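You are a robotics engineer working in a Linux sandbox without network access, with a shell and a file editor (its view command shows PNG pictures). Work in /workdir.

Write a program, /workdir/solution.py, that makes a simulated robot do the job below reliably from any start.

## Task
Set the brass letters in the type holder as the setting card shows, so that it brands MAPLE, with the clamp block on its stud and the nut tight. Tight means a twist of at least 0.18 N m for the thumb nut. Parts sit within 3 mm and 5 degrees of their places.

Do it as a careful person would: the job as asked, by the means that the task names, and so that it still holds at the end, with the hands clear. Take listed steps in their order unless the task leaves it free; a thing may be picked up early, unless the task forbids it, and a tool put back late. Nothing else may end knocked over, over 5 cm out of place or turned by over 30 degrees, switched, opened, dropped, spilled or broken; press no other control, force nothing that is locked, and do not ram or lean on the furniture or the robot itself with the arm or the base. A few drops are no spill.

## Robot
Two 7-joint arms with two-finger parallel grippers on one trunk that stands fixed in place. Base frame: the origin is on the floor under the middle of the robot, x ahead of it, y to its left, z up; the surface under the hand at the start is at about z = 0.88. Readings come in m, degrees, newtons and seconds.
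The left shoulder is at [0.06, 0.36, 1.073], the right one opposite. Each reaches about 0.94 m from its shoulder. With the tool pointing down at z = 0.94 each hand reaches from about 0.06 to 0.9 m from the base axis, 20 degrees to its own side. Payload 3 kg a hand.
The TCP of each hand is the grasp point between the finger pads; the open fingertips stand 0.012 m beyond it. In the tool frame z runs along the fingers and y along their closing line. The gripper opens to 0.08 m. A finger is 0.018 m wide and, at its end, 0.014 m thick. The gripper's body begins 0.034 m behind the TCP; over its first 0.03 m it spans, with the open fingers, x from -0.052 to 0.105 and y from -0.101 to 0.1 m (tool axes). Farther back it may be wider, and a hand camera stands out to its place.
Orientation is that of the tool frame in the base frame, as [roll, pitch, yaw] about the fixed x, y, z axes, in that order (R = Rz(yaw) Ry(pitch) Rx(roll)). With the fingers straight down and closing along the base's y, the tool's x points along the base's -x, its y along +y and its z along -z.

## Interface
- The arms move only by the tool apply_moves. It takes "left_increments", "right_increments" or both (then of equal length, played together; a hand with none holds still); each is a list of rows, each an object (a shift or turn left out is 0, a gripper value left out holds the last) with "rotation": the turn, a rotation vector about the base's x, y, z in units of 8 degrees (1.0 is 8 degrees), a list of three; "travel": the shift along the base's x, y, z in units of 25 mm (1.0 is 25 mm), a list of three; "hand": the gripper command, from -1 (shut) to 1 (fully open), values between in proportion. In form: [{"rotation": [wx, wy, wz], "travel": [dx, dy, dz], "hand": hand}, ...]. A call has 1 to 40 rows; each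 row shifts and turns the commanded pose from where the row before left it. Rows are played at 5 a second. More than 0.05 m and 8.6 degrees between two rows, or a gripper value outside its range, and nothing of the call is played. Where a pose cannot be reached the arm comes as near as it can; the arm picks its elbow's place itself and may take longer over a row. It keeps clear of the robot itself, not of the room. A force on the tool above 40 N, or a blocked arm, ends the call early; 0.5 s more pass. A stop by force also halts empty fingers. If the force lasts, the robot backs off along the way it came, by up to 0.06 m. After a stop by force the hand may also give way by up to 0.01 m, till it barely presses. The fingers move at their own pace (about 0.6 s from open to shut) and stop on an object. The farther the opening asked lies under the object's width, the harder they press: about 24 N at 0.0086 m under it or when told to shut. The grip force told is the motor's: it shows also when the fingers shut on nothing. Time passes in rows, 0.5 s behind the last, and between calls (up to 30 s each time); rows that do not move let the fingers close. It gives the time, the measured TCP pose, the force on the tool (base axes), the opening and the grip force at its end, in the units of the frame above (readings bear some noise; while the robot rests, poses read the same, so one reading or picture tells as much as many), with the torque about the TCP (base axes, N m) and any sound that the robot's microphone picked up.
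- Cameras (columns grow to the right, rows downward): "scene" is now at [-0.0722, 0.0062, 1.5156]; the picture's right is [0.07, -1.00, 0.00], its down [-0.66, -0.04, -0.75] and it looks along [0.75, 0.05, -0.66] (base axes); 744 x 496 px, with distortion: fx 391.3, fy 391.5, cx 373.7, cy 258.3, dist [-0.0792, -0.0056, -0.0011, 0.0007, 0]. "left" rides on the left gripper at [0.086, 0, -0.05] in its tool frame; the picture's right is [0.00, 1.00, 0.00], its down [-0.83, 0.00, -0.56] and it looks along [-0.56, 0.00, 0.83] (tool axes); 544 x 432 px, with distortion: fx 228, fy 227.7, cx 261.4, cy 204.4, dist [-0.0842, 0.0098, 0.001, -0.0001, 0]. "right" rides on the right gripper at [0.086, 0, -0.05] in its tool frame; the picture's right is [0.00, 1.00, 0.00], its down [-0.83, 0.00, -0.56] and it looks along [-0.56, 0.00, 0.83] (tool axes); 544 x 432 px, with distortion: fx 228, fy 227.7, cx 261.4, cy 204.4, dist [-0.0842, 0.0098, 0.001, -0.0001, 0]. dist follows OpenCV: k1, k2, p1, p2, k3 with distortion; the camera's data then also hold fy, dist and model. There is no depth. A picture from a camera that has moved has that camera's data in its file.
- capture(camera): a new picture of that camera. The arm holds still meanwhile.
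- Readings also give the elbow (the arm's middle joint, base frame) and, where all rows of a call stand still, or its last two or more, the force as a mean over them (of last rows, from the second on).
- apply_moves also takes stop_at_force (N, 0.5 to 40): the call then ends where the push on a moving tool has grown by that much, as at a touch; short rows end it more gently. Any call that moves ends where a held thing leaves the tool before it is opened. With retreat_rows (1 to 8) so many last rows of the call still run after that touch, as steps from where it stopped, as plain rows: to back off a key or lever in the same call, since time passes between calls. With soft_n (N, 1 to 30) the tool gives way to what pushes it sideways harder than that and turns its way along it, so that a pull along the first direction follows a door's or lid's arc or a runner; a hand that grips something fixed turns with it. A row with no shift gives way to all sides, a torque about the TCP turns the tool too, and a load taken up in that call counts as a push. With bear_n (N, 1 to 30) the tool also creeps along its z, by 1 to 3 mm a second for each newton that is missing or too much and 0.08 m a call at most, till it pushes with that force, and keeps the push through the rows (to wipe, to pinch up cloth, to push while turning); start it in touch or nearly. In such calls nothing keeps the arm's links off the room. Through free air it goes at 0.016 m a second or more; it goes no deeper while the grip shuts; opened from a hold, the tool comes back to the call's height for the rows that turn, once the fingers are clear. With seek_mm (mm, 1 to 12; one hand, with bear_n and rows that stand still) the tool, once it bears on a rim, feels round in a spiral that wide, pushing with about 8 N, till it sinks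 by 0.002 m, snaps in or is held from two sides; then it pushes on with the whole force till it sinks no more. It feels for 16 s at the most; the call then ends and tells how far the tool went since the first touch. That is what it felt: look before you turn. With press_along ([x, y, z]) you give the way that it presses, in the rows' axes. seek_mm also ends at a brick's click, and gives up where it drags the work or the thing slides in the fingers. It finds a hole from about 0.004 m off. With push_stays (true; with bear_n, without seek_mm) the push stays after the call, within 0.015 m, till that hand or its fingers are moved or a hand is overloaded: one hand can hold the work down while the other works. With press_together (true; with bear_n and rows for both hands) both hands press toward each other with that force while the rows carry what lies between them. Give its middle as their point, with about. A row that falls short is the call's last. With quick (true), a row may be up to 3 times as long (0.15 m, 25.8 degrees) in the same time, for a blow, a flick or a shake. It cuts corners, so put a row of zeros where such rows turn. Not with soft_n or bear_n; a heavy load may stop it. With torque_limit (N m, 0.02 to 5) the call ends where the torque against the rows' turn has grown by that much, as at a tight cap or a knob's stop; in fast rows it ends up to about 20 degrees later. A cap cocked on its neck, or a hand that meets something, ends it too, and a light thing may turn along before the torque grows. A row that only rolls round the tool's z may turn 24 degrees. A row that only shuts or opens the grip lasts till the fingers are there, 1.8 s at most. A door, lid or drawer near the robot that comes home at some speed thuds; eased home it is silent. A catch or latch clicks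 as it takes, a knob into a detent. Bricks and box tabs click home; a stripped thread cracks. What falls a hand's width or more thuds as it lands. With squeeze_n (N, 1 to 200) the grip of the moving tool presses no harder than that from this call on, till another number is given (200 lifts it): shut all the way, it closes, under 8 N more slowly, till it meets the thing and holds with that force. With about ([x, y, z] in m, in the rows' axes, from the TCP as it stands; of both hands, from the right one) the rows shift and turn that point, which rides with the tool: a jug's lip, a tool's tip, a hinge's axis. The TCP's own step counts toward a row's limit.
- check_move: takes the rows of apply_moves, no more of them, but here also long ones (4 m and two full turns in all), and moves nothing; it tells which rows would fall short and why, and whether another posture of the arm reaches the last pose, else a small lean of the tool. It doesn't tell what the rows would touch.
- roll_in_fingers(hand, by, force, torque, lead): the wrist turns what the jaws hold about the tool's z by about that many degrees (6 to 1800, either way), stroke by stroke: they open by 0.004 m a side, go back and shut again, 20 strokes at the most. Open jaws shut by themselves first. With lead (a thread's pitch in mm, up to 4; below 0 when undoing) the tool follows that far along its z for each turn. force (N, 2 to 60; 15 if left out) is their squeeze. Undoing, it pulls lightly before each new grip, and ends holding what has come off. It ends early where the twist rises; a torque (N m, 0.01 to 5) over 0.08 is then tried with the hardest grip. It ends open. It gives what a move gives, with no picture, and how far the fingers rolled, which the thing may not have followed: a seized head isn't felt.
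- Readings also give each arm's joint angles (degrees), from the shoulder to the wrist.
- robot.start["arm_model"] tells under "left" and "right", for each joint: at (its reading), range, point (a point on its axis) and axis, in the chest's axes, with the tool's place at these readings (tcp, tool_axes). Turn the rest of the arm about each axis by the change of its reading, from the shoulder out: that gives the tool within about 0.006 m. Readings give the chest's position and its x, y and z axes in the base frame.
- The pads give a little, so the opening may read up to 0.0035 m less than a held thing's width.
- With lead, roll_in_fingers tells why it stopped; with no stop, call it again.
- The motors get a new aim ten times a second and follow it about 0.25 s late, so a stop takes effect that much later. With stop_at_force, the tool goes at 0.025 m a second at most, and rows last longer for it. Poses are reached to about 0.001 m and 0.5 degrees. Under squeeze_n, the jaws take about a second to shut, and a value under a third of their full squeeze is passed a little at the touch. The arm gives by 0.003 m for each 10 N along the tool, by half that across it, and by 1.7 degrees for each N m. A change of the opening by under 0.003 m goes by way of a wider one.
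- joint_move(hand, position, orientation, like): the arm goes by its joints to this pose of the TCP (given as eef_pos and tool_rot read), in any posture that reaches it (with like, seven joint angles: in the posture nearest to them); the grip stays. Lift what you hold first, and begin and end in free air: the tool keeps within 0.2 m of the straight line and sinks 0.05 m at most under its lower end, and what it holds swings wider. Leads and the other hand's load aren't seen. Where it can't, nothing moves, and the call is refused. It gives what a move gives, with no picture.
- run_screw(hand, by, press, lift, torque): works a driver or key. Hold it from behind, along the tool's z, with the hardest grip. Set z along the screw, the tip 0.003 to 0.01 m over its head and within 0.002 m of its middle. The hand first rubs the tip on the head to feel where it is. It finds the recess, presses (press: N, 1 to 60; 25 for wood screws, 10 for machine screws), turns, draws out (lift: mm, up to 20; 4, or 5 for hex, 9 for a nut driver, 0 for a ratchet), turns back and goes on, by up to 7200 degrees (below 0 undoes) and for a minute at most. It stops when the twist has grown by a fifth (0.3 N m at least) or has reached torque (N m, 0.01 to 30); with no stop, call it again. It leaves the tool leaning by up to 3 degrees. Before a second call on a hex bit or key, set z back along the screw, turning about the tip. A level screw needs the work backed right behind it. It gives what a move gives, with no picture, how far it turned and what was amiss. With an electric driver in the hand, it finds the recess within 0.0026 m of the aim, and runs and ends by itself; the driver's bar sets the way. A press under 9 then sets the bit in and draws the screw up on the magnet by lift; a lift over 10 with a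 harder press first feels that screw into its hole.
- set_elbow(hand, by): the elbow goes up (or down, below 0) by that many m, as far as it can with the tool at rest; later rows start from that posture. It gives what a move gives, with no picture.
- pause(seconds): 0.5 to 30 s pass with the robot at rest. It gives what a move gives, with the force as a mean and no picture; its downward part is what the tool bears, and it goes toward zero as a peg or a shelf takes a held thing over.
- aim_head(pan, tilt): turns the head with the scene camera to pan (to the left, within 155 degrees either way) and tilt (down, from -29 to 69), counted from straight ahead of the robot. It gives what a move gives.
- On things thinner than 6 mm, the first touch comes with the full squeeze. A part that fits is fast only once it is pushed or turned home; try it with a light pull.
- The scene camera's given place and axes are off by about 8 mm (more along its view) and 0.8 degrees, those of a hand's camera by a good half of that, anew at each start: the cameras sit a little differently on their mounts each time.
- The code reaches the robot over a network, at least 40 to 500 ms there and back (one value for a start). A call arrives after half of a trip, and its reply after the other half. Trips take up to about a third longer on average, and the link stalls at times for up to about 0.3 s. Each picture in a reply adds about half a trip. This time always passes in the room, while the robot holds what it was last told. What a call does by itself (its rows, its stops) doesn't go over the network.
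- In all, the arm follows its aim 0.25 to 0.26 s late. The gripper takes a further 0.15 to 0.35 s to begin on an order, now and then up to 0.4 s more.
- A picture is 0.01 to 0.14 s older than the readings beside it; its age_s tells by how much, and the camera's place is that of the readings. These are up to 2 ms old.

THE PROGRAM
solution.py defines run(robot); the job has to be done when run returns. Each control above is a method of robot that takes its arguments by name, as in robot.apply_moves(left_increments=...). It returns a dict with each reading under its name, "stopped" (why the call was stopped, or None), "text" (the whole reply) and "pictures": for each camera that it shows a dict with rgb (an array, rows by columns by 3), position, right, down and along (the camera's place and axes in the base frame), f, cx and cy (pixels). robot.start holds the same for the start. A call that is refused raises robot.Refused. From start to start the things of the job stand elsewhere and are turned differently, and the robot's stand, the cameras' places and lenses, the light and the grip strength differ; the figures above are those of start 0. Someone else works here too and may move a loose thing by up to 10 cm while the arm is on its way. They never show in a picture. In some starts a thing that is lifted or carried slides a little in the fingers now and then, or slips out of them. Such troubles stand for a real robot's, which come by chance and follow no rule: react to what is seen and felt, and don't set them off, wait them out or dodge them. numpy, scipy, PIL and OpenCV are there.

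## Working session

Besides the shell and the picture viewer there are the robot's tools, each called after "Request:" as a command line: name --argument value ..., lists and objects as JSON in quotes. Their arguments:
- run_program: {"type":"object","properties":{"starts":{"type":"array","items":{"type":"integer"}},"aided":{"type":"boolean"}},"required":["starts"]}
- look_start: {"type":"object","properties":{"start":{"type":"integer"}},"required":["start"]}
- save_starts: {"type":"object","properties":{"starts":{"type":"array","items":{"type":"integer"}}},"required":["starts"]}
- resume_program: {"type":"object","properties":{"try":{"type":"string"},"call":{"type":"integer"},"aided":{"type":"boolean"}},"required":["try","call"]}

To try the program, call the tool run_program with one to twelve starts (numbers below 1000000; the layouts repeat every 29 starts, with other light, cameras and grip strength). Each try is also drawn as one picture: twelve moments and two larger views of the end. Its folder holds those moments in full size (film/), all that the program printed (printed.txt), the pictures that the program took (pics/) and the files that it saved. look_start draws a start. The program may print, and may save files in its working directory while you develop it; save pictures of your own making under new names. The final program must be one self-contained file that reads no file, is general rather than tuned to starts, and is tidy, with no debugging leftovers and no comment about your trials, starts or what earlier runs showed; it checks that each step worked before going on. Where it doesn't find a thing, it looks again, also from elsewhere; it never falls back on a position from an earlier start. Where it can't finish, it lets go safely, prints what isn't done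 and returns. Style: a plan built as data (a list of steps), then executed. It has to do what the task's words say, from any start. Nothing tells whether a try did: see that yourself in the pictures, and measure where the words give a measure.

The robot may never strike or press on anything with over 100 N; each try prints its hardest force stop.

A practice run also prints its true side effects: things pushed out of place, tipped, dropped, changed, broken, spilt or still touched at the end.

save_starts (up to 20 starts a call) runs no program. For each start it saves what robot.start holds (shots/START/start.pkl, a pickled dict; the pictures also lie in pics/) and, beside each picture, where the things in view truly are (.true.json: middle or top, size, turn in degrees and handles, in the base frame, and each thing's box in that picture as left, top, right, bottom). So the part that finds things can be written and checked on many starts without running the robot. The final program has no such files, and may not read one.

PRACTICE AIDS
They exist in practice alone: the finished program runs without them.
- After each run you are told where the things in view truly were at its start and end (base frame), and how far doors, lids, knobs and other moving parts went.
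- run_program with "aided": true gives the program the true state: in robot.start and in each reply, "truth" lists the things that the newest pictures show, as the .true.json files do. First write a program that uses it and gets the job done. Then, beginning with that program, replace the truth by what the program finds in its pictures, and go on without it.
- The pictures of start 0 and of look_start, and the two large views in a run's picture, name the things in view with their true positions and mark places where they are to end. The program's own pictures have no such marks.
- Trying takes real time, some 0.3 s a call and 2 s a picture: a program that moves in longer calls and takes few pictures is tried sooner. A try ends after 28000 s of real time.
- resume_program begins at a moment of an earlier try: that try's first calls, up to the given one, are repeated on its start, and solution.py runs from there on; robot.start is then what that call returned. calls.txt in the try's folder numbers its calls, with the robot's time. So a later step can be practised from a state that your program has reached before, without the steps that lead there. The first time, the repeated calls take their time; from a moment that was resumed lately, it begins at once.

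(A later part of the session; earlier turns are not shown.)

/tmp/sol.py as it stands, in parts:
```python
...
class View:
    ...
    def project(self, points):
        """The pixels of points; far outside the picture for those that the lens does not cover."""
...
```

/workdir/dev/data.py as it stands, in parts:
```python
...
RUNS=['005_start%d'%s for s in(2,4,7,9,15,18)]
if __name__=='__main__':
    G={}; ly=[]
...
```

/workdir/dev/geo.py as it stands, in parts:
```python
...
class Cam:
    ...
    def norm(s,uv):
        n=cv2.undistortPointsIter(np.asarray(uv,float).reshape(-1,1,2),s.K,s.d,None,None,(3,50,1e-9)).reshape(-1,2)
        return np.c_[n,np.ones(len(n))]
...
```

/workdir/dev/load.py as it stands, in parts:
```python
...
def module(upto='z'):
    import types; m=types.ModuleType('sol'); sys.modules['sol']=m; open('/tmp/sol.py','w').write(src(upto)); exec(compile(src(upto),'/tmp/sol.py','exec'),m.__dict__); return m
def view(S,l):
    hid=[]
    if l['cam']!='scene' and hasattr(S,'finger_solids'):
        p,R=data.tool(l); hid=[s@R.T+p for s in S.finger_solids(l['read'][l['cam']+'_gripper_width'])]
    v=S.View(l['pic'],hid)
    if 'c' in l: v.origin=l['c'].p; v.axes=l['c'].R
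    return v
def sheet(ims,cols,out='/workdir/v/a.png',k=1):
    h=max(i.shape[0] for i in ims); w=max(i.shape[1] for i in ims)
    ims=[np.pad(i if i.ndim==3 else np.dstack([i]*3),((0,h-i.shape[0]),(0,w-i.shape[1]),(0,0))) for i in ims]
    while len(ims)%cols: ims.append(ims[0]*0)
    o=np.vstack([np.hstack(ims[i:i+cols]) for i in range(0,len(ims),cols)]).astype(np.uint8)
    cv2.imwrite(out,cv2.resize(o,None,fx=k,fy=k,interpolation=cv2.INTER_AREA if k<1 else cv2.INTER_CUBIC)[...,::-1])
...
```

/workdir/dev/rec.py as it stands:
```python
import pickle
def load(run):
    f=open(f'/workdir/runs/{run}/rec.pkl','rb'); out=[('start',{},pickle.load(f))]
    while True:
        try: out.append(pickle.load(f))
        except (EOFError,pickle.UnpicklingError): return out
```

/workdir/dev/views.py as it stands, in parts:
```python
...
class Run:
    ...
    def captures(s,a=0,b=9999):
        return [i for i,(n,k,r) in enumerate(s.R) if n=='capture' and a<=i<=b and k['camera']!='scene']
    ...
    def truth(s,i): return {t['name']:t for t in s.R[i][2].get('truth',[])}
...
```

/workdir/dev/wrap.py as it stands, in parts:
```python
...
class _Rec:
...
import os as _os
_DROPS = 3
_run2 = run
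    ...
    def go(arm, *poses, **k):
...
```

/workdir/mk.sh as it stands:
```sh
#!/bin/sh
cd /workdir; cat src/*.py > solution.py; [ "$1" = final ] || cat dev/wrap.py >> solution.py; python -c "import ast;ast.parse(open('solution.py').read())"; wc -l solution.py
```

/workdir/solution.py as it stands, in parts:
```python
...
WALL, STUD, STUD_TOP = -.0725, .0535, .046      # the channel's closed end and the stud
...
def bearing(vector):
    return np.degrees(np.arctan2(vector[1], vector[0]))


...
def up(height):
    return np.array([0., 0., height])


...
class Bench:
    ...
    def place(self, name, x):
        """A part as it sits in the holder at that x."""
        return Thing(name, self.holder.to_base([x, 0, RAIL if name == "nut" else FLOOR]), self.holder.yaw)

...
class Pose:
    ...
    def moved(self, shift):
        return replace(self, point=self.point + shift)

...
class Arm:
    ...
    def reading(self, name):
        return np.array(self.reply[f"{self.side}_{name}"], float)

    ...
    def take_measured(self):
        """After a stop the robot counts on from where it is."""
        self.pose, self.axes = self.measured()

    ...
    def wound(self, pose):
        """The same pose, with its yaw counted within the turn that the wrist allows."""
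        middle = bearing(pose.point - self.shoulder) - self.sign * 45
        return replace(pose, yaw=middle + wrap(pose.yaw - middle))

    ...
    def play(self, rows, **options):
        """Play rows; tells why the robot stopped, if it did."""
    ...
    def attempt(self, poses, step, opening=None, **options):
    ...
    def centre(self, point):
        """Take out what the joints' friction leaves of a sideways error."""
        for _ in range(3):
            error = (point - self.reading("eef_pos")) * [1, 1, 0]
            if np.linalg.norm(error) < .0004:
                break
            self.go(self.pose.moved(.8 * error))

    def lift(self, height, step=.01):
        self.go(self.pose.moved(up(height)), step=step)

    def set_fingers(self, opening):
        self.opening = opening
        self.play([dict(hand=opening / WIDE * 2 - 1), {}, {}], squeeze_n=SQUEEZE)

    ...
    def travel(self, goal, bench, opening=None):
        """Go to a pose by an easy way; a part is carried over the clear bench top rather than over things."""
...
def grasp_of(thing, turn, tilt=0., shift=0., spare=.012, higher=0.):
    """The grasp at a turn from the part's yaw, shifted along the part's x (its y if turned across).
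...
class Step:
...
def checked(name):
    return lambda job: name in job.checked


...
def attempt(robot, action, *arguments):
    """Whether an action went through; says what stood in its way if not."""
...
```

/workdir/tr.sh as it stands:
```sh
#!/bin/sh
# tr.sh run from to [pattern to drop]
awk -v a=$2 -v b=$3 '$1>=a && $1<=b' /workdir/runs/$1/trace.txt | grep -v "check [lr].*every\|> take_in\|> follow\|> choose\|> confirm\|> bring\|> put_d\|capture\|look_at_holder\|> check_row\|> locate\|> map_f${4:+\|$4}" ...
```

```bash
cd /workdir; W=230 ./tr.sh 015_start0 265 387 "apply\|take_in\|follow"
```

```text
272 468 ! bring_over dropped
272 468 > recover
282 477 < locate L[.6326,.0489,.892] -91.5 s0.89/.22
283 477 < choose <right L[.6326,.0489,.892] -91.5 s0.89/.22 P[.6376,.0488,.918] -2 0 o0.027 -> P[.6582,-.0962,.906] 0 0 c2.1 shift>
286 485 ! confirm the L is not where it was
286 485 > recover
291 491 < locate L[.6425,.0378,.892] -90.8 s0.78/.18
292 491 < choose <right L[.6425,.0378,.892] -90.8 s0.78/.18 P[.6425,.0378,.918] -1 0 o0.027 -> P[.6532,-.0962,.906] 0 0 c0.4 shift>
295 496 ! confirm the L is not where it was
295 496 > recover
300 500 < locate L[.6566,.0413,.88] -88.6 s0.78/.20
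301 500 < choose <right L[.6566,.0413,.88] -88.6 s0.78/.20 P[.6566,.0413,.906] 1 0 o0.027 -> P[.6532,-.0962,.906] 0 0 c0.4 shift>
304 506 < confirm L[.6526,.0418,.88] -88.3 s0.75/.17
309 515 > recover
321 526 > examine block[.6348,.0506,.892] -2.7 s0.78/.20 [15.4 17.8 20. ] face=False
342 558 < locate L[.6315,.0491,.892] -90.8 s0.85/.17
343 558 < choose <left L[.6315,.0491,.892] -90.8 s0.85/.17 P[.6356,.049,.9234] -1 -15 o0.027 -> P[.5974,.1785,.9114] -20 -15 c11.1 shift>
346 567 ! confirm the L is not where it was
346 567 > recover
356 577 > examine block[.6341,.035,.892] 1.3 s0.75/.18 [14. 16.9 20. ] face=False
376 604 < locate L[.6271,.0375,.892] -90.0 s0.87/.13
377 604 < choose <left L[.6271,.0375,.892] -90.0 s0.87/.13 P[.6271,.035,.918] -90 0 o0.028 -> P[.6062,.0663,.928] -90 0 c3.4 seat>
381 608 ! confirm the L is not where it was
381 608 > recover
```

```bash
cd /workdir; W=250 ./tr.sh 015_start7 735 790 "take_in\|follow"; echo; W=250 ./tr.sh 015_start16 630 700 "take_in\|follow"
```

```text
736 1344 apply r 3 [.4805,-.1058,.9335] [179.5,-.1,-126.3] F [.6,.4,-.1] M .0 w .025 22.6 
737 1346 apply r 8 [.5057,-.0339,.9709] [179.9,.0,-120.1] F [.9,.1,-.3] M -.03 w .025 23.5 
738 1346 HELD nut [.5 .6 .3] tilt 180
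739 1349 apply r 5 [.5051,-.0329,.9455] [179.9,.0,-120.1] F [-.5,-1.3,-.6] M .01 w .025 22.9 
740 1350 apply r 3 [.5062,-.0329,.9454] [-180.0,.0,-120.2] F [.1,-.1,-.1] M .01 w .025 22.8 
741 1352 apply r 3 [.5051,-.0341,.9462] [-180.0,.0,-120.2] F [-.1,-1.2,-.7] M .02 w .025 23.2 
742 1353 apply r 3 [.5051,-.0341,.9462] [179.9,.0,-120.2] F [-.1,.5,-1.2] M .0 w .025 23.2 
742 1353 < bring_over P[.5054,-.0334,.9286] 60 0
743 1355 apply r 9 {'f': 4} [.5051,-.0333,.9398] [179.9,.0,-120.2] F [-.4,.0,-1.3] M .01 w .025 22.9 STOP5 force
744 1357 apply r 8 {'bear_n': 5} [.5054,-.0334,.9287] [179.9,.0,-120.2] F [-1.7,-1.4,7.5] M -.07 w .025 23.1 
745 1386 roll_ r 0 {'by': 360,'force': 40,'torque': .27,'lead': .8} [.5048,-.0333,.9267] [179.6,-.1,-120.9] F [.8,-.6,-1.0] M .01 w .0397 .0 fingers rolled: 360.0
746 1388 apply r 6 [.5041,-.0335,.9561] [-179.7,-.3,-120.9] F [.5,.2,.0] M -.03 w .0397 .1 
748 1391 apply r 7 [.5052,-.0338,.9366] [-179.9,-.2,-143.4] F [.3,-.6,.9] M .02 w .0378 .0 
749 1392 apply r 3 [.5052,-.0338,.9366] [-179.9,-.2,-143.4] F [-.1,.3,-.4] M .0 w .0378 .0 
750 1394 apply r 3 [.5063,-.0327,.9379] [-179.9,-.2,-143.4] F [.2,.2,-.2] M .01 w .0378 .0 
751 1395 apply r 3 [.5052,-.0327,.9379] [-179.9,-.2,-143.4] F [.0,.0,-.9] M .0 w .0378 .0 
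752 1446 roll_ r 0 {'by': 720,'force': 40,'torque': .27,'lead': .8} [.5049,-.0331,.9374] [180.0,.0,-143.4] F [.4,.2,.7] M .0 w .0263 .1 fingers rolled: 720.0
753 1448 apply r 3 [.5057,-.0333,.9374] [-180.0,.0,-143.9] F [.6,-.2,.1] M .0 w .0263 .0 
754 1499 roll_ r 0 {'by': 720,'force': 40,'torque': .27,'lead': .8} [.5052,-.0338,.9376] [179.7,.3,-144.1] F [-.2,.2,-.1] M .02 w .0263 .1 fingers rolled: 720.0
755 1500 apply r 3 [.5052,-.0337,.9375] [-179.9,.0,-144.1] F [-.9,.3,-.3] M .02 w .0263 .0 
756 1551 roll_ r 0 {'by': 720,'force': 40,'torque': .27,'lead': .8} [.5053,-.0341,.9376] [-179.8,-.6,-144.5] F [-.2,.7,-.6] M -.02 w .0263 .1 fingers rolled: 720.0
757 1553 apply r 3 [.5057,-.0328,.9373] [-179.9,.1,-144.0] F [.2,.2,.6] M -.02 w .0263 .0 
758 1554 apply r 3 [.5057,-.0328,.9373] [-179.9,.1,-144.0] F [.4,-.1,.7] M .01 w .0263 .0 
759 1555 apply r 3 [.5057,-.0337,.9373] [-179.9,.1,-144.0] F [.5,-.4,.2] M .04 w .0263 .1 
760 1607 roll_ r 0 {'by': 720,'force': 40,'torque': .27,'lead': .8} [.5055,-.034,.9374] [179.9,.6,-144.0] F [-.4,-.1,-.8] M .0 w .0263 .0 fingers rolled: 720.0
761 1608 apply r 3 [.5055,-.033,.9374] [-179.9,-.1,-144.0] F [-.6,-.3,.6] M -.02 w .0263 .1 
762 1660 roll_ r 0 {'by': 720,'force': 40,'torque': .27,'lead': .8} [.5061,-.0324,.9379] [-179.3,.2,-143.9] F [-.7,-.4,.5] M .02 w .0263 .0 fingers rolled: 720.0
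763 1661 apply r 3 [.5049,-.0334,.9378] [180.0,.1,-143.9] F [.0,.4,.8] M .0 w .0263 .1 
764 1662 apply r 3 [.506,-.0334,.9378] [180.0,.1,-143.9] F [.7,-.5,.6] M -.03 w .0263 .1 
765 1664 apply r 3 [.505,-.0334,.9379] [180.0,.1,-143.9] F [-.5,-.1,-.1] M .02 w .0263 .0 
766 1665 apply r 3 [.5055,-.0333,.9379] [180.0,.1,-143.9] F [-.5,.4,-.4] M -.03 w .0263 .0 
767 1716 roll_ r 0 {'by': 720,'force': 40,'torque': .27,'lead': .8} [.5053,-.0329,.9377] [179.9,.0,-143.7] F [-.1,.2,.7] M .0 w .0263 .0 fingers rolled: 720.0
768 1718 apply r 3 [.5053,-.0329,.9377] [179.9,.0,-143.7] F [1.1,-1.1,.4] M -.03 w .0263 .0 
769 1719 apply r 3 [.5054,-.0339,.9377] [179.9,.0,-143.7] F [.0,.6,-.8] M -.01 w .0263 .0 
770 1721 apply r 3 [.5053,-.0339,.9377] [179.9,.0,-143.7] F [-.1,.3,.1] M .01 w .0263 .1 
771 1722 apply r 3 [.5054,-.0339,.9377] [179.9,.0,-143.7] F [1.2,.3,.3] M -.01 w .0263 .1 
772 1773 roll_ r 0 {'by': 720,'force': 40,'torque': .27,'lead': .8} [.505,-.0336,.9374] [179.7,-.1,-143.7] F [-1.6,.0,-.5] M .01 w .0264 .0 fingers rolled: 720.0
773 1774 apply r 3 [.506,-.0336,.9373] [179.7,-.1,-143.7] F [-.2,.6,-.3] M -.01 w .0264 .0 
774 1776 apply r 3 [.506,-.0335,.9373] [179.7,-.1,-143.7] F [-.3,-.4,-1.0] M .0 w .0264 .0 
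775 1777 apply r 3 [.505,-.0325,.9374] [179.7,-.1,-143.7] F [.5,.1,.1] M -.02 w .0264 .1 
776 1778 apply r 3 [.505,-.0337,.9375] [179.7,-.1,-143.7] F [-.1,.4,.0] M .01 w .0264 .1 
777 1829 roll_ r 0 {'by': 720,'force': 40,'torque': .27,'lead': .8} [.5055,-.0336,.9376] [-179.8,.5,-144.3] F [.0,.1,.0] M .0 w .0263 .1 fingers rolled: 720.0
778 1831 apply r 3 [.5052,-.034,.9371] [180.0,-.3,-143.5] F [-1.2,-.5,-.8] M .0 w .0263 .1 
778 1831 > recover
779 1832 apply r 3 {'squeeze_n': 40} [.5053,-.034,.9371] [180.0,-.3,-143.5] F [.1,.5,.0] M -.03 w .034 .1 
780 1834 apply r 6 [.505,-.034,.967] [180.0,-.3,-143.5] F [.6,.2,-.5] M -.02 w .034 .0 
783 1836 apply r 3 [.5045,-.0331,.9716] [180.0,-.3,-143.5] F [.4,.1,.8] M .01 w .034 .1 
784 1839 apply r 9 [.5638,.0192,.9894] [-179.8,-.1,179.1] F [.2,-.7,-.3] M .0 w .034 .0 
787 1842 apply r 9 [.505,-.0318,.9375] [-180.0,-.2,-143.5] F [.5,.1,.1] M .02 w .0378 .1 
788 1844 apply r 3 [.5063,-.0332,.9365] [180.0,-.2,-143.6] F [-.5,.1,.3] M .0 w .0378 .0 
789 1845 apply r 3 [.5072,-.0331,.9366] [180.0,-.2,-143.6] F [.6,-.1,-1.2] M -.01 w .0378 .0 
790 1846 apply r 3 [.5072,-.0331,.9367] [180.0,-.2,-143.6] F [-1.0,.0,.4] M .01 w .0378 .0 

630 1073 HELD nut [-.6 -.3 .1] tilt 0
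631 1075 apply l 5 [.5544,-.0298,.9469] [-179.9,.2,59.5] F [-.6,.2,-.3] M .02 w .025 19.7 
632 1076 apply l 3 [.5548,-.0315,.9469] [-179.9,.2,59.5] F [-.2,.2,-.9] M -.02 w .025 19.7 
632 1076 < bring_over P[.5548,-.0317,.9296] -120 0
633 1078 apply l 9 {'f': 4} [.5555,-.032,.9356] [-179.9,.2,59.6] F [.7,-.6,.3] M .0 w .0247 19.9 STOP7 force
634 1108 roll_ l 0 {'by': 360,'force': 40,'torque': .27,'lead': .8} [.5549,-.0328,.9346] [-179.9,-.1,59.4] F [.1,.7,.1] M -.01 w .0386 .0 fingers rolled: 360.0
635 1109 apply l 6 [.5548,-.0332,.9643] [-179.9,-.1,59.4] F [.9,.3,-.2] M .02 w .0386 .1 
637 1113 apply l 15 [.5558,-.0321,.9376] [-180.0,-.2,141.6] F [-.4,.7,-.8] M .01 w .0386 .0 
638 1114 apply l 3 [.5547,-.032,.938] [-180.0,-.2,141.6] F [.1,-.1,.6] M .02 w .0386 .0 
639 1157 roll_ l 0 {'by': 720,'force': 40,'torque': .27,'lead': .8} [.5548,-.0326,.9359] [179.9,-.3,-38.6] F [.0,.2,.2] M .01 w .0399 .0 fingers rolled: 720.0
640 1164 apply l 27 [.5544,-.0322,.9359] [-179.6,.1,141.7] F [.1,.2,.7] M -.02 w .0399 .0 
641 1206 roll_ l 0 {'by': 720,'force': 40,'torque': .27,'lead': .8} [.5549,-.0326,.9345] [-179.7,.2,-38.8] F [.3,.4,-.1] M .01 w .0391 .0 fingers rolled: 720.0
642 1213 apply l 27 [.5555,-.0328,.9338] [179.9,-.3,141.8] F [.2,-.1,.3] M -.02 w .0391 .2 
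643 1214 apply l 3 [.5555,-.0328,.9338] [179.9,-.3,141.7] F [-.3,-.1,.1] M -.02 w .0391 .0 
644 1215 apply l 3 [.554,-.0317,.9339] [179.9,-.3,141.8] F [-1.1,.9,-.4] M .04 w .0391 .1 
645 1216 apply l 3 [.554,-.0317,.9339] [179.9,-.3,141.7] F [.4,-.5,.5] M .01 w .0391 .1 
646 1261 roll_ l 0 {'by': 720,'force': 40,'torque': .27,'lead': .8} [.5546,-.0325,.9348] [-179.7,-.3,-38.6] F [1.0,1.1,.1] M -.04 w .0396 .1 fingers rolled: 720.0
647 1267 apply l 27 [.5544,-.0317,.9344] [-180.0,.2,141.5] F [.1,.2,1.2] M -.01 w .0396 .0 
648 1268 apply l 3 [.555,-.0326,.934] [-180.0,.2,141.5] F [-.2,1.0,.7] M -.03 w .0396 .0 
649 1269 apply l 3 [.5551,-.0326,.934] [-180.0,.2,141.5] F [.4,.0,-.3] M -.01 w .0396 .1 
650 1270 apply l 3 [.5542,-.0315,.9342] [-180.0,.2,141.5] F [-.8,.4,.5] M .01 w .0396 .0 
651 1325 roll_ l 0 {'by': 720,'force': 40,'torque': .27,'lead': .8} [.5542,-.0325,.9354] [-179.4,.1,-36.9] F [-.8,-.3,.2] M -.02 w .039 .1 fingers rolled: 720.0
652 1331 apply l 26 [.5548,-.0325,.9354] [-179.8,.1,141.7] F [.0,.3,.9] M -.04 w .039 .1 
653 1332 apply l 3 [.5548,-.0325,.9353] [-179.8,.1,141.7] F [-.1,-.2,-.2] M .01 w .039 .0 
654 1334 apply l 3 [.5549,-.0316,.9352] [-179.8,.1,141.7] F [.0,-1.0,-.2] M .02 w .039 .1 
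655 1335 apply l 3 [.554,-.0326,.9354] [-179.8,.1,141.7] F [-.9,.3,.3] M .04 w .039 .1 
656 1383 roll_ l 0 {'by': 720,'force': 40,'torque': .27,'lead': .8} [.5543,-.0322,.9371] [-179.9,-.1,-38.1] F [.0,1.0,.5] M -.01 w .0386 .1 fingers rolled: 720.0
657 1389 apply l 26 [.5543,-.0319,.9362] [-179.8,.2,141.6] F [-.5,.3,-.2] M .0 w .0386 .1 
658 1438 roll_ l 0 {'by': 720,'force': 40,'torque': .27,'lead': .8} [.5546,-.0326,.9378] [-179.9,-.8,-38.0] F [-.7,-.6,-.5] M .01 w .0387 .1 fingers rolled: 720.0
659 1444 apply l 26 [.5543,-.0324,.9371] [-179.8,.3,141.6] F [-.6,-.2,.1] M .0 w .0387 .1 
660 1493 roll_ l 0 {'by': 720,'force': 40,'torque': .27,'lead': .8} [.5535,-.0324,.9386] [179.8,-.4,-38.9] F [.3,-.6,-.7] M -.01 w .0387 .0 fingers rolled: 720.0
661 1499 apply l 27 [.5532,-.0325,.9381] [-179.7,.2,141.4] F [-.1,.0,-.1] M .0 w .0387 .1 
662 1500 apply l 3 [.555,-.0315,.938] [-179.7,.2,141.4] F [.3,.8,.3] M .03 w .0387 .1 
663 1502 apply l 3 [.5546,-.0326,.9378] [-179.7,.2,141.4] F [.3,-.1,.5] M .0 w .0387 .0 
664 1503 apply l 3 [.5548,-.0313,.9381] [-179.7,.2,141.4] F [.2,.0,-.1] M -.02 w .0387 .1 
665 1549 roll_ l 0 {'by': 720,'force': 40,'torque': .27,'lead': .8} [.5563,-.033,.938] [180.0,.0,-38.5] F [-.1,.0,-.3] M -.01 w .0387 .0 fingers rolled: 720.0
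666 1555 apply l 27 [.5535,-.033,.9375] [-179.8,.0,141.4] F [-.3,.6,-.2] M .04 w .0387 .0 
666 1555 > recover
667 1557 apply l 3 {'squeeze_n': 40} [.5535,-.033,.9375] [-179.8,.0,141.3] F [-.1,-.9,.4] M .03 w .0464 .2 
668 1559 apply l 6 [.5538,-.033,.9685] [-179.8,.0,141.3] F [-.7,-.5,-.3] M .02 w .0464 .1 
671 1560 apply l 3 [.5539,-.0332,.9721] [-179.8,.0,141.3] F [.1,-.6,-.3] M .0 w .0464 .0 
672 1563 apply l 9 [.6107,.0219,.9901] [180.0,-.1,179.3] F [.0,.2,.1] M .01 w .0464 .0 
675 1566 apply l 9 [.5556,-.0314,.9369] [179.9,.1,141.5] F [-.7,.3,-1.2] M .02 w .0379 .1 
676 1567 apply l 3 [.5555,-.0325,.9372] [179.9,.1,141.5] F [.2,-.3,.7] M .0 w .0379 .1 
677 1568 apply l 3 [.5555,-.0325,.9373] [179.9,.1,141.5] F [-1.0,.1,-.3] M .0 w .0379 .2 
678 1569 apply l 3 [.5555,-.0325,.9372] [179.9,.1,141.5] F [-.2,-.4,-.3] M .04 w .0379 .2 
679 1617 roll_ l 0 {'by': 720,'force': 40,'torque': .27,'lead': .8} [.554,-.032,.9387] [-180.0,-.4,-38.9] F [-.9,.7,-1.0] M .01 w .0389 .0 fingers rolled: 720.0
680 1624 apply l 27 [.5567,-.0316,.9383] [-179.9,.0,141.3] F [-.3,.0,-.7] M -.01 w .0389 .0 
681 1625 apply l 3 [.5557,-.0327,.9385] [-179.9,.0,141.2] F [.0,.3,-.9] M -.02 w .0389 .1 
682 1626 apply l 3 [.5548,-.0316,.9384] [-179.9,.0,141.2] F [.0,.9,.7] M .0 w .0389 .0 
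683 1627 apply l 3 [.555,-.0316,.9393] [-179.9,.0,141.2] F [-.9,-.6,.2] M .0 w .0389 .0 
684 1681 roll_ l 0 {'by': 720,'force': 40,'torque': .27,'lead': .8} [.5554,-.0318,.9382] [-179.3,.0,-48.8] F [.2,-.5,.5] M -.01 w .0396 .1 fingers rolled: 720.0
685 1687 apply l 28 [.5542,-.0314,.9377] [-180.0,-.1,142.2] F [.1,.1,.0] M .03 w .0396 .1 
686 1689 apply l 3 [.5555,-.0313,.9378] [-180.0,-.1,142.1] F [.2,.5,1.0] M .01 w .0396 .1 
687 1690 apply l 3 [.5555,-.0314,.9378] [-180.0,.0,142.1] F [.8,-.1,-.3] M .02 w .0396 .1 
688 1691 apply l 3 [.5554,-.0324,.9378] [-180.0,-.1,142.1] F [.3,.3,.4] M -.04 w .0396 .1 
689 1736 roll_ l 0 {'by': 720,'force': 40,'torque': .27,'lead': .8} [.5534,-.0316,.939] [-179.6,-.7,-39.0] F [.3,.1,.7] M .01 w .0389 .0 fingers rolled: 720.0
690 1742 apply l 27 [.5562,-.032,.9392] [-179.9,.1,141.6] F [.0,.4,.3] M -.02 w .0389 .1 
691 1743 apply l 3 [.5552,-.0321,.9379] [-179.9,.1,141.6] F [.4,-.1,.9] M -.01 w .0389 .1 
692 1789 roll_ l 0 {'by': 720,'force': 40,'torque': .27,'lead': .8} [.5537,-.032,.9385] [-179.7,-.2,-38.7] F [1.0,-.4,-.3] M -.03 w .0389 .1 fingers rolled: 720.0
693 1795 apply l 27 [.5563,-.0323,.9382] [-179.9,.5,141.5] F [-.7,.8,.2] M .02 w .0389 .0 
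694 1796 apply l 3 [.5554,-.0325,.9383] [-179.9,.5,141.5] F [.1,-.5,.1] M .0 w .0389 .1 
695 1797 apply l 3 [.5554,-.0313,.9384] [-179.9,.5,141.5] F [.0,.0,.0] M .03 w .0389 .0 
696 1798 apply l 3 [.5554,-.0323,.9382] [-179.9,.5,141.5] F [.8,.2,.7] M -.04 w .0389 .1 
697 1844 roll_ l 0 {'by': 720,'force': 40,'torque': .27,'lead': .8} [.5531,-.0316,.9386] [179.8,-.4,-38.9] F [-.2,.4,-.4] M .04 w .0389 .1 fingers rolled: 720.0
698 1850 apply l 27 [.5541,-.0325,.9389] [-179.8,.0,141.9] F [-.1,.6,.0] M .0 w .0389 .0 
699 1851 apply l 3 [.5563,-.0312,.9389] [-179.8,.0,141.9] F [-.1,-.3,-.8] M .04 w .0389 .1 
700 1852 apply l 3 [.5551,-.0323,.9389] [-179.8,.0,141.9] F [-.8,.1,-.1] M -.02 w .0389 .0 
```

```bash
cd /workdir; cat > /tmp/t21.py <<'EOF'
import sys,glob; sys.path.insert(0,'dev')
import rec
for run in sorted(glob.glob('runs/01[345]_*')):
    run=run[5:]; R=rec.load(run); out=[]
    for i,(n,k,r) in enumerate(R):
        if n=='roll_in_fingers' and isinstance(r,dict):
            h=k['hand']; g=[q[h+'_grasp_force'] for m,kk,q in R[:i] if isinstance(q,dict) and h+'_grasp_force' in q and q[h+'_grasp_force']>10][-1]
            out.append(f"{r['fingers rolled'] if 'fingers rolled' in r else '?'}@{(r[h+'_eef_pos'][2]-.88)*1000:.1f}/{r[h+'_gripper_width']*1000:.0f}{'!' if r['stopped'] else ''}")
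            last=r
    if out: print(run,h,g,*out[:9])
R=rec.load('015_start16'); print(R[651][2]['text'][:900]); R=rec.load('015_start14'); print([r for n,k,r in R if n=='roll_in_fingers'][-1]['text'][:900])
EOF
python /tmp/t21.py
```

```text
013_start18 left 27.5 360.0@54.8/39 720.0@56.2/39 720.0@53.7/39 362.0@54.2/39!
013_start2 right 36.5 360.0@54.1/39 720.0@55.1/39 720.0@53.7/40 385.0@52.4/38!
013_start38 left 26.5 360.0@53.5/40 720.0@54.6/39 720.0@51.7/39 352.0@51.2/39!
013_start9 left 40.1 360.0@54.4/39 720.0@54.7/39 720.0@52.9/39 352.0@51.7/39!
014_start1 right 38.9 360.0@53.5/38 720.0@54.9/39 720.0@53.5/39 361.0@53.1/38!
014_start12 left 35.6 360.0@53.4/38 720.0@57.3/38 720.0@55.5/38 352.0@56.1/38!
014_start13 right 39.1 360.0@55.0/39 720.0@55.5/39 720.0@53.6/39 361.0@52.5/39!
014_start3 right 30.7 360.0@53.9/39 720.0@55.8/39 720.0@54.9/39 386.0@53.6/39!
014_start5 left 43.1 360.0@57.9/39 720.0@56.4/38 720.0@55.8/38 506.0@54.5/38!
015_start10 left 43.5 360.0@53.4/39 720.0@55.9/39 720.0@54.0/38 362.0@53.3/38!
015_start14 left 33.7 360.0@54.2/39 720.0@54.5/40 720.0@52.6/39 352.0@52.3/40!
015_start16 left 15.5 360.0@54.6/39 720.0@55.9/40 720.0@54.5/39 720.0@54.8/40 720.0@55.4/39 720.0@57.1/39 720.0@57.8/39 720.0@58.6/39 720.0@58.0/39
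015_start6 left 32.1 360.0@52.9/39 720.0@55.1/38 720.0@54.2/38 352.0@51.8/38!
015_start7 right 23.1 360.0@46.7/40 720.0@57.4/26 720.0@57.6/26 720.0@57.6/26 720.0@57.4/26 720.0@57.9/26 720.0@57.7/26 720.0@57.4/26 720.0@57.6/26
clock: 1325.2
left_eef_pos: [0.5542, -0.0325, 0.9354]
left_tool_rot: [-179.4, 0.1, -36.9]
left_contact_force: [-0.8, -0.3, 0.2]
left_mean force: [-0.02, -0.02, 0.21]
left_moment: [0.05, 0.01, -0.02]
left_gripper_width: 0.039
left_grasp_force: 0.1
left_joint angles: [-1.1, 30.7, 44.1, 106.9, -27.1, 53.4, -161.2]
left_elbow: [0.2725, 0.3065, 1.3135]
right_eef_pos: [0.3016, -0.5801, 1.1715]
right_tool_rot: [180.0, 0.0, -179.9]
right_contact_force: [-0.2, 0.0, -0.7]
right_mean force: [-0.09, -0.24, 0.01]
right_moment: [0.01, -0.01, -0.01]
right_gripper_width: 0.0336
right_grasp_force: 0.1
right_joint angles: [42.4, -80.9, -43.6, 136.6, -47.3, 112.1, 11.5]
right_elbow: [-0.1238, -0.6069, 1.1814]
chest position: [0.0, -0.0, 1.0729]
chest axes: [[1.0, 0.0, 0.0], [0.0, 1.0, 0.0], [0.0, 0.0, 1.0]]
head pan, tilt: [0.7, 43.9]
fingers rolled: 720.0
strokes: 6
clock: 1095.3
left_eef_pos: [0.4518, -0.0808, 0.9323]
left_tool_rot: [-180.0, -0.3, -22.3]
left_contact_force: [0.5, -1.6, -0.9]
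left_mean force: [0.02, -0.29, 0.21]
left_moment: [0.03, -0.02, -0.02]
left_gripper_width: 0.0395
left_grasp_force: 0.0
left_joint angles: [2.8, 24.7, 48.0, 117.1, -24.7, 48.3, -137.4]
left_elbow: [0.2394, 0.2916, 1.3364]
right_eef_pos: [0.2987, -0.5813, 1.1695]
right_tool_rot: [-179.8, 0.1, 179.8]
right_contact_force: [-0.2, 0.4, 0.2]
right_mean force: [0.07, 0.1, 0.08]
right_moment: [0.01, 0.0, -0.02]
right_gripper_width: 0.0346
right_grasp_force: 0.1
right_joint angles: [-7.6, -48.8, -25.3, 142.0, -19.0, 84.1, -22.7]
right_elbow: [-0.1314, -0.3682, 1.3366]
chest position: [0.0, 0.0, 1.0729]
chest axes: [[1.0, 0.0, 0.0], [0.0, 1.0, 0.0], [0.0, 0.0, 1.0]]
head pan, tilt: [-6.7, 46.9]
fingers rolled: 352.0
strokes: 4
stopped: the twist at the wrist rose to the 
```

```bash
cd /workdir; cat > /tmp/t22.py <<'EOF'
import sys; sys.path.insert(0,'dev')
import load, views, numpy as np, cv2
S=load.module()
def crop(run,calls,name,half=.025):
    R=views.Run(S,run); ims=[]
    for c in calls:
        c=R.captures(0,c)[-1]; v=R.view(c); t=R.truth(c).get(name)
        if not t: continue
        p=np.array(t['centre']); u=v.project(p); r=int(half/np.linalg.norm(p-v.origin)*228)+1
        im=cv2.getRectSubPix(v.rgb,(2*r,2*r),tuple(map(float,u))); im=cv2.resize(im,(240,240),interpolation=cv2.INTER_CUBIC)
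        cv2.putText(im,f"{c} t{t.get('tilt')}",(3,14),0,.45,(255,0,0),1); ims.append(im)
    return ims
if __name__=='__main__':
    ims=[]
    for a in sys.argv[2:]:
        run,lo,hi=a.split(':'); ims+=crop(run,views.Run(S,run).captures(int(lo),int(hi)),sys.argv[1],.025 if 'clamp' not in sys.argv[1] else .035)
    load.sheet(ims,6)
EOF
python /tmp/t22.py 'thumb nut' 015_start7:660:790
```

```text
(no output)
```

View /workdir/v/a.png

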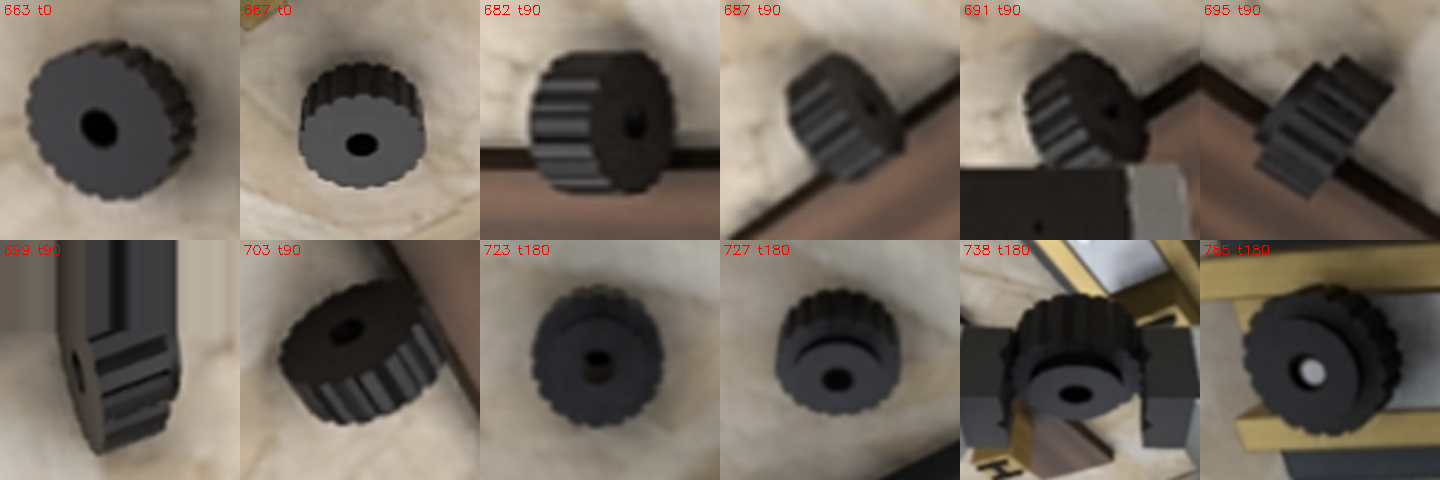

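```bash
cd /workdir; cat > /tmp/t23.py <<'EOF'
import sys,glob; sys.path.insert(0,'dev')
import rec, numpy as np
for run in sorted(glob.glob('runs/01[2345]_*')):
    run=run[5:]; R=rec.load(run); out=[]
    for h in ('left','right'):
        g=[(q[h+'_grasp_force'],q[h+'_gripper_width']) for m,kk,q in R if isinstance(q,dict) and q.get(h+'_grasp_force',0)>5]
        if g: g=np.array(g); out.append(f"{h} held {np.median(g[g[:,1]>.01,0]) if (g[:,1]>.01).any() else 0:.1f} max {g[:,0].max():.1f}")
    print(run,*out)
R=rec.load('015_start14'); print([r for n,k,r in R if n=='roll_in_fingers'][-1]['stopped'])
R=rec.load('015_start16'); print([(i,r['strokes']) for i,(n,k,r) in enumerate(R) if n=='roll_in_fingers'][:8]); print(R[646][2].keys())
EOF
python /tmp/t23.py; W=200 ./tr.sh 015_start16 700 790 "take_in\|apply . 3 " | cut -c1-170 | grep -v "apply . 2[0-9] "
```

```text
012_start10 left held 43.0 max 43.8
012_start11 right held 44.0 max 44.8
012_start18
012_start2
012_start4
012_start9 left held 39.9 max 40.3
013_start10
013_start11 right held 43.9 max 44.2
013_start18 left held 27.0 max 27.8
013_start2 left held 36.1 max 36.6 right held 36.0 max 36.8
013_start38 left held 27.0 max 27.7 right held 27.1 max 27.7
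013_start39 left held 44.0 max 44.7
013_start4 right held 30.8 max 31.2
013_start9 left held 40.0 max 40.9 right held 40.1 max 40.7
014_start1 right held 38.9 max 39.8
014_start11 right held 43.9 max 44.6
014_start12 left held 36.0 max 36.8 right held 35.9 max 36.5
014_start13 right held 39.0 max 39.8
014_start3 left held 31.0 max 31.6 right held 31.0 max 31.5
014_start4 right held 30.8 max 31.1
014_start5 left held 43.1 max 44.1 right held 43.0 max 43.6
014_start8 left held 41.0 max 41.4
015_start0 left held 23.9 max 24.5 right held 24.0 max 24.5
015_start10 left held 43.0 max 43.9 right held 42.9 max 43.4
015_start14 left held 34.0 max 34.8 right held 34.0 max 34.8
015_start16 left held 19.9 max 20.6 right held 20.0 max 20.7
015_start6 left held 32.0 max 32.6 right held 32.1 max 32.5
015_start7 left held 23.1 max 23.5 right held 23.1 max 23.7
the twist at the wrist rose to the torque asked for
[(634, 4), (639, 5), (641, 5), (646, 5), (651, 6), (656, 5), (658, 5), (660, 5)]
dict_keys(['stopped', 'text', 'clock', 'left_eef_pos', 'left_tool_rot', 'left_contact_force', 'left_mean force', 'left_moment', 'left_gripper_width', 'left_grasp_force', 'left_joint angles', 'left_elbow', 'right_eef_pos', 'right_tool_rot', 'right_contact_force', 'right_mean force', 'right_moment', 'right_gripper_width', 'right_grasp_force', 'right_joint angles', 'right_elbow', 'chest position', 'chest axes', 'head pan, tilt', 'fingers rolled', 'strokes', 'truth', 'pictures'])
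702 1899 roll_ l 0 {'by': 720,'force': 40,'torque': .27,'lead': .8} [.5545,-.0336,.9381] [-179.8,.2,-38.8] F [.8,.3,.1] M .01 w .0389 .0 fingers rolled: 720.0
706 1951 roll_ l 0 {'by': 720,'force': 40,'torque': .27,'lead': .8} [.5522,-.0304,.9381] [179.6,-.2,-39.0] F [.3,-.8,-.4] M .0 w .0389 .1 fingers rolled: 720.0
711 2043 roll_ l 0 {'by': 720,'force': 40,'torque': .27,'lead': .8} [.5507,-.0273,.9399] [-179.4,.0,101.7] F [.5,.2,.4] M .02 w .0001 14.5 the grip shut on nothing finger
712 2045 apply l 8 [.556,-.0321,.9392] [179.9,-.1,141.9] F [-.2,-1.3,.4] M -.03 w .0001 14.6 
712 2045 > recover
714 2048 apply l 6 [.555,-.0328,.9701] [179.9,-.1,141.9] F [1.0,-.4,.5] M .0 w .0079 .1 
718 2052 apply l 9 [.6127,.0217,.9898] [-179.9,-.2,179.5] F [.0,-.4,.8] M .01 w .0079 .1 
719 2052 < follow_holder holder[.5562,.0215,.88] -90.7 s0.61/.16
722 2054 apply l 4 [.6124,.0212,1.0168] [-179.9,-.2,179.5] F [.2,-.3,.3] M -.01 w .0079 .2 
723 2056 apply l 6 [.6115,.021,1.0702] [-179.9,-.2,179.5] F [.0,-.1,-.5] M -.02 w .0079 .0 
724 2056 < follow_holder holder[.5562,.0215,.88] -90.7 s0.61/.16
728 2060 apply l 8 [.5692,.0125,1.0995] [-180.0,.0,145.8] F [-.1,-.4,-.9] M -.01 w .0079 .0 
729 2060 ! recover the type holder is not where it was
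729 2060 > recover
732 2063 apply l 8 [.5813,.022,.9896] [179.9,-.3,175.7] F [.0,-.4,.2] M -.01 w .0079 .0 
733 2063 < follow_holder holder[.5257,.0255,.88] -94.3 s0.63/.16
735 2066 apply l 8 [.5223,-.0283,.9356] [179.7,-.1,140.0] F [.3,.1,.0] M .03 w .038 .0 
739 2150 roll_ l 0 {'by': 720,'force': 40,'torque': .27,'lead': .8} [.5217,-.0249,.9408] [179.5,-1.0,-140.4] F [.2,-.5,-.8] M .0 w .0 14.9 the grip shut on nothing finger
740 2153 apply l 13 [.5217,-.028,.9404] [179.8,.2,140.1] F [-.8,.5,.5] M -.03 w .0 15.9 
741 2156 roll_ l 0 {'by': 720,'force': 40,'torque': .27,'lead': .8} [.5218,-.028,.9405] [179.8,.2,140.1] F [.4,1.0,-.3] M .02 w .0 15.9 the jaws are shut,and hold nothing
743 2159 roll_ l 0 {'by': 720,'force': 40,'torque': .27,'lead': .8} [.5217,-.0279,.9417] [-179.8,-.2,140.1] F [-.4,-.5,.5] M .02 w .0 15.1 the jaws are shut,and hold noth
745 2162 roll_ l 0 {'by': 720,'force': 40,'torque': .27,'lead': .8} [.5218,-.0279,.9417] [-179.8,-.2,139.6] F [-.6,.2,.3] M .01 w .0 15.6 the jaws are shut,and hold nothi
747 2166 roll_ l 0 {'by': 720,'force': 40,'torque': .27,'lead': .8} [.5216,-.0279,.9417] [179.8,.2,140.1] F [.2,-.3,-.3] M -.01 w .0 15.3 the jaws are shut,and hold nothi
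749 2169 roll_ l 0 {'by': 720,'force': 40,'torque': .27,'lead': .8} [.5216,-.0279,.9417] [179.8,.2,140.1] F [.3,.4,-.2] M .02 w .0 16.3 the jaws are shut,and hold nothing
751 2172 roll_ l 0 {'by': 720,'force': 40,'torque': .27,'lead': .8} [.5217,-.0279,.9417] [-179.8,-.2,140.1] F [.9,.5,.2] M -.03 w .0 16.2 the jaws are shut,and hold nothi
753 2176 roll_ l 0 {'by': 720,'force': 40,'torque': .27,'lead': .8} [.5217,-.0279,.9418] [-179.8,-.2,139.6] F [.5,.4,.0] M -.02 w .0 15.9 the jaws are shut,and hold nothi
754 2177 > recover
756 2180 apply l 6 [.5212,-.0279,.9718] [179.8,.2,140.1] F [-.3,1.2,.3] M .01 w .0079 .1 
760 2184 apply l 8 [.5815,.0209,.9895] [180.0,.2,175.9] F [.0,-.6,.1] M .02 w .0079 .0 
761 2184 < follow_holder holder[.5257,.0255,.88] -94.3 s0.63/.16
764 2186 apply l 4 [.5811,.0204,1.016] [180.0,.2,175.8] F [-.5,-.4,.6] M -.01 w .0079 .1 
765 2188 apply l 6 [.5817,.0218,1.0706] [-180.0,.2,175.9] F [-.5,-.6,.0] M -.01 w .0079 .2 
766 2188 < follow_holder holder[.5257,.0255,.88] -94.3 s0.63/.16
770 2192 apply l 8 [.5394,.0168,1.0992] [-180.0,.5,144.3] F [-.2,.3,-.2] M -.02 w .0079 .1 
771 2192 ! recover the type holder is not where it was
771 2192 > recover
774 2195 apply l 8 [.5436,.0004,.9894] [179.7,.1,163.1] F [.5,.1,.2] M -.01 w .0079 .1 
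775 2195 < follow_holder holder[.4902,.0158,.88] -106.6 s0.58/.16
777 2198 apply l 7 [.4745,-.035,.939] [179.5,.1,136.8] F [-2.5,2.9,7.2] M .11 w .0378 .0 
781 2246 roll_ l 0 {'by': 720,'force': 40,'torque': .27,'lead': .8} [.4738,-.0359,.9388] [179.8,-.6,-43.6] F [.4,.0,-.1] M .02 w .0387 .1 fingers rolled: 720.0
786 2300 roll_ l 0 {'by': 720,'force': 40,'torque': .27,'lead': .8} [.4733,-.0354,.9386] [179.9,-.3,-44.2] F [.6,.2,.0] M -.02 w .0387 .1 fingers rolled: 720.0
```

```bash
cd /workdir; sed -i "s/^_DROPS = 3/_DROPS = 0/" dev/wrap.py; ./mk.sh; cat >> solution.py <<'EOF'

def _exp(job):
    bench = job.bench; nut = bench.place("nut", STUD); arm = min(job.planner.arms, key=lambda a: a.parked)
    pose = arm.wound(grasp_of(nut, 0, higher=.001).pose); pose.yaw = bearing(pose.point - arm.shoulder)
    arm.travel(pose.moved(up(.005)), bench, .038)
    def roll(by, tq):
        r = arm.roll(by, tq); print('roll', by, tq, arm.reply['fingers rolled'], arm.reply['strokes'], arm.reply['stopped'], arm.reading('eef_pos')[2]); return r
    for k in range(1, 6):
        arm.centre(nut.foot)
        r = roll(720, .12)
        arm.go(pose.moved(up(max(0, .005 - k * .0016))))
        if r: break
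    for tq in (.16, .19, .21, .23, .25, .27):
        arm.centre(nut.foot); roll(90, tq); arm.go(pose)
    for rep in range(2):
        arm.centre(nut.foot); arm.set_fingers(0); ms = [arm.reading('moment')[2]]
        for k in range(8):
            arm.attempt([replace(arm.pose, yaw=arm.pose.yaw - 3)], .01); ms.append(arm.reading('moment')[2])
        for k in range(4):
            arm.play([{}, {}]); ms.append(arm.reading('moment')[2])
        print('moments', np.array(ms), arm.reading('grasp_force'))
        arm.set_fingers(.036); arm.go(pose)
    arm.centre(nut.foot); arm.set_fingers(0)
    for tq in (.15, .2):
        arm.play([dict(rotation=[0, 0, -.25])] * 10, torque_limit=tq); arm.take_measured(); print(tq, arm.reply['stopped'], arm.reading('moment'))
    arm.set_fingers(.036); arm.lift(.04)
    job.checked.add('nut')
PLAN = [PLAN[0], PLAN[-4], PLAN[-2], Step('exp', _exp, checked('nut'), 1)]
EOF
```

```text
1878 solution.py
```

Request:
run_program --starts '[16,7]' --aided true

```text
start 16: the program ran to its end; ended at 511 s after 181 calls; force stops 0; side effects: none; picture: runs/016_start16/film.png
truly, at the start (base frame, m): letter e type middle [0.62, 0.081, 0.893], turned -170.0 degrees; letter l type middle [0.695, 0.125, 0.901], turned 53.0 degrees; letter p type middle [0.568, -0.113, 0.893], turned 163.0 degrees; letter a type middle [0.624, -0.105, 0.893], turned 26.0 degrees; letter m type middle [0.544, 0.174, 0.893], turned 151.0 degrees; clamp block middle [0.494, -0.145, 0.886], turned 179.0 degrees; thumb nut middle [0.598, -0.172, 0.887], turned 95.0 degrees; setting card middle [0.653, 0.264, 0.922], turned -97.0 degrees; vice jaw middle [0.49, -0.3, 0.95], slid to 0.0 (shut 0.0, open 0.08); letter h type middle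 [0.682, 0.081, 0.901], turned -94.0 degrees; pasteboard care card middle [0.755, -0.3, 0.88], turned -86.0 degrees; vice screw bar middle [0.415, -0.3, 0.926], turned to 0.0 degrees (shut 0.0, open 200.0); bench scale tare button middle [0.784, -0.155, 0.899], slid to -0.0 (shut 0.0, open 0.002); bare ash butter board middle [0.815, 0.245, 0.886], turned 0.0 degrees; type holder middle [0.555, 0.02, 0.903], turned -90.0 degrees; letter s type middle [0.676, -0.063, 0.901], turned -90.0 degrees
truly, at the end (base frame, m): letter e type middle [0.62, 0.081, 0.893], turned -170.0 degrees; letter l type middle [0.695, 0.125, 0.901], turned 53.0 degrees; letter p type middle [0.568, -0.113, 0.893], turned 163.0 degrees; letter a type middle [0.624, -0.105, 0.893], turned 26.0 degrees; letter m type middle [0.544, 0.174, 0.893], turned 151.0 degrees; clamp block middle [0.554, -0.024, 0.908], turned -91.0 degrees; thumb nut middle [0.554, -0.033, 0.921], turned 71.0 degrees; vice screw bar middle [0.415, -0.3, 0.926], turned to 0.0 degrees (shut 0.0, open 200.0); vice jaw middle [0.49, -0.3, 0.95], slid to 0.0 (shut 0.0, open 0.08)
truly, parts that move: vice jaw slides from 0 (shut) to 80 (open) mm: 0 at the start, 0 to 0 on the way, 0 at the end; vice screw bar turns from 0 (shut) to 200 (open) degrees: 0 at the start, 0 to 0 on the way, 0 at the end; bench scale tare button slides from 0 (shut) to 2 (open) mm: -0 at the start, -0 to -0 on the way, -0 at the end; wax drawer slides from 0 (shut) to 330 (open) mm: 0 at the start, 0 to 0 on the way, 0 at the end
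roll 720 0.12 720.0 5 None 0.9336
roll 720 0.12 720.0 5 None 0.931
roll 720 0.12 352.0 4 the twist at the wrist rose to the torque asked for 0.9307
roll 90 0.16 15.0 2 the twist at the wrist rose to the torque asked for 0.931
roll 90 0.19 18.0 2 the twist at the wrist rose to the torque asked for 0.9301
roll 90 0.21 22.0 2 the twist at the wrist rose to the torque asked for 0.9298
roll 90 0.23 90.0 2 None 0.9299
roll 90 0.25 90.0 2 None 0.9296
roll 90 0.27 90.0 2 None 0.929
moments [ 0.1   0.12  0.1   0.07 -0.01  0.05  0.03 -0.11  0.04 -0.13  0.04 -0.03
  0.01] 19.9
moments [ 0.04  0.16 -0.02  0.12  0.06  0.07  0.04  0.    0.06 -0.07 -0.05 -0.04
 -0.05] 20.1
0.15 stopped in row 3 (left hand): the torque grew by the amount asked; the commanded pose is now the measured one [ 0.03 -0.01  0.04]
0.2 None [-0.01 -0.01  0.  ]
Done.
last seen E[3,65,-22] L[-57,139,-14] P[167,16,-22] A[139,72,-22] M[-160,-13,-22] clamp[1,1,0] nut[0,1,0]
calls 181 clock 511 cpu 48

start 7: the program ran to its end; ended at 520 s after 162 calls; force stops 0; side effects: none; picture: runs/016_start7/film.png
truly, at the start (base frame, m): letter e type middle [0.459, -0.138, 0.893], turned -50.0 degrees; letter l type middle [0.67, 0.125, 0.893], turned -150.0 degrees; letter p type middle [0.501, 0.159, 0.893], turned -57.0 degrees; letter a type middle [0.571, 0.012, 0.893], turned 3.0 degrees; letter m type middle [0.668, -0.063, 0.893], turned -36.0 degrees; clamp block middle [0.552, -0.169, 0.886], turned -125.0 degrees; thumb nut middle [0.505, -0.101, 0.887], turned 81.0 degrees; vice jaw middle [0.44, -0.3, 0.95], slid to 0.0 (shut 0.0, open 0.08); setting card middle [0.572, 0.277, 0.922], turned -78.0 degrees; vice screw bar middle [0.365, -0.3, 0.926], turned to 0.0 degrees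 (shut 0.0, open 200.0); letter h type middle [0.62, 0.081, 0.901], turned -92.0 degrees; letter s type middle [0.62, -0.063, 0.901], turned -88.0 degrees; type holder middle [0.505, 0.02, 0.903], turned -90.0 degrees; bench scale tare button middle [0.734, -0.155, 0.899], slid to -0.0 (shut 0.0, open 0.002); type board middle [0.62, -0.015, 0.884], turned -90.0 degrees; bare ash butter board middle [0.765, 0.245, 0.886], turned 0.0 degrees
truly, at the end (base frame, m): letter e type middle [0.459, -0.138, 0.893], turned -50.0 degrees; letter l type middle [0.67, 0.125, 0.893], turned -150.0 degrees; letter p type middle [0.501, 0.159, 0.893], turned -57.0 degrees; letter a type middle [0.571, 0.012, 0.893], turned 3.0 degrees; letter m type middle [0.668, -0.063, 0.893], turned -36.0 degrees; clamp block middle [0.505, -0.024, 0.908], turned -90.0 degrees; thumb nut middle [0.505, -0.034, 0.921], turned 64.0 degrees; vice screw bar middle [0.365, -0.3, 0.926], turned to 0.0 degrees (shut 0.0, open 200.0); vice jaw middle [0.44, -0.3, 0.95], slid to 0.0 (shut 0.0, open 0.08)
truly, parts that move: vice jaw slides from 0 (shut) to 80 (open) mm: 0 at the start, 0 to 0 on the way, 0 at the end; vice screw bar turns from 0 (shut) to 200 (open) degrees: 0 at the start, 0 to 0 on the way, 0 at the end; bench scale tare button slides from 0 (shut) to 2 (open) mm: -0 at the start, -0 to -0 on the way, -0 at the end; wax drawer slides from 0 (shut) to 330 (open) mm: 0 at the start, 0 to 0 on the way, 0 at the end
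roll 720 0.12 720.0 5 None 0.933
roll 720 0.12 720.0 5 None 0.9314
roll 720 0.12 352.0 4 the twist at the wrist rose to the torque asked for 0.9305
roll 90 0.16 21.0 2 the twist at the wrist rose to the torque asked for 0.9308
roll 90 0.19 22.0 2 the twist at the wrist rose to the torque asked for 0.9299
roll 90 0.21 1.0 2 the twist at the wrist rose to the torque asked for 0.9299
roll 90 0.23 90.0 2 None 0.9301
roll 90 0.25 87.0 4 the twist at the wrist rose to the torque asked for 0.9303
roll 90 0.27 90.0 2 None 0.93
moments [ 0.03  0.33  0.26  0.1   0.19  0.13  0.09  0.07  0.03 -0.14 -0.07 -0.19
 -0.09] 23.2
moments [ 0.04  0.22  0.2   0.22  0.11  0.07  0.02  0.1  -0.03  0.02 -0.12 -0.16
  0.01] 22.7
0.15 stopped in row 2 (left hand): the torque grew by the amount asked; the commanded pose is now the measured one [ 0.08 -0.1  -0.08]
0.2 stopped in row 2 (left hand): the torque grew by the amount asked; the commanded pose is now the measured one [-0.08  0.03  0.01]
Done.
last seen E[222,-46,-22] L[-56,165,-22] P[-106,-4,-22] A[22,66,-22] M[76,163,-22] clamp[0,0,0] nut[1,0,0]
calls 162 clock 520 cpu 40
```

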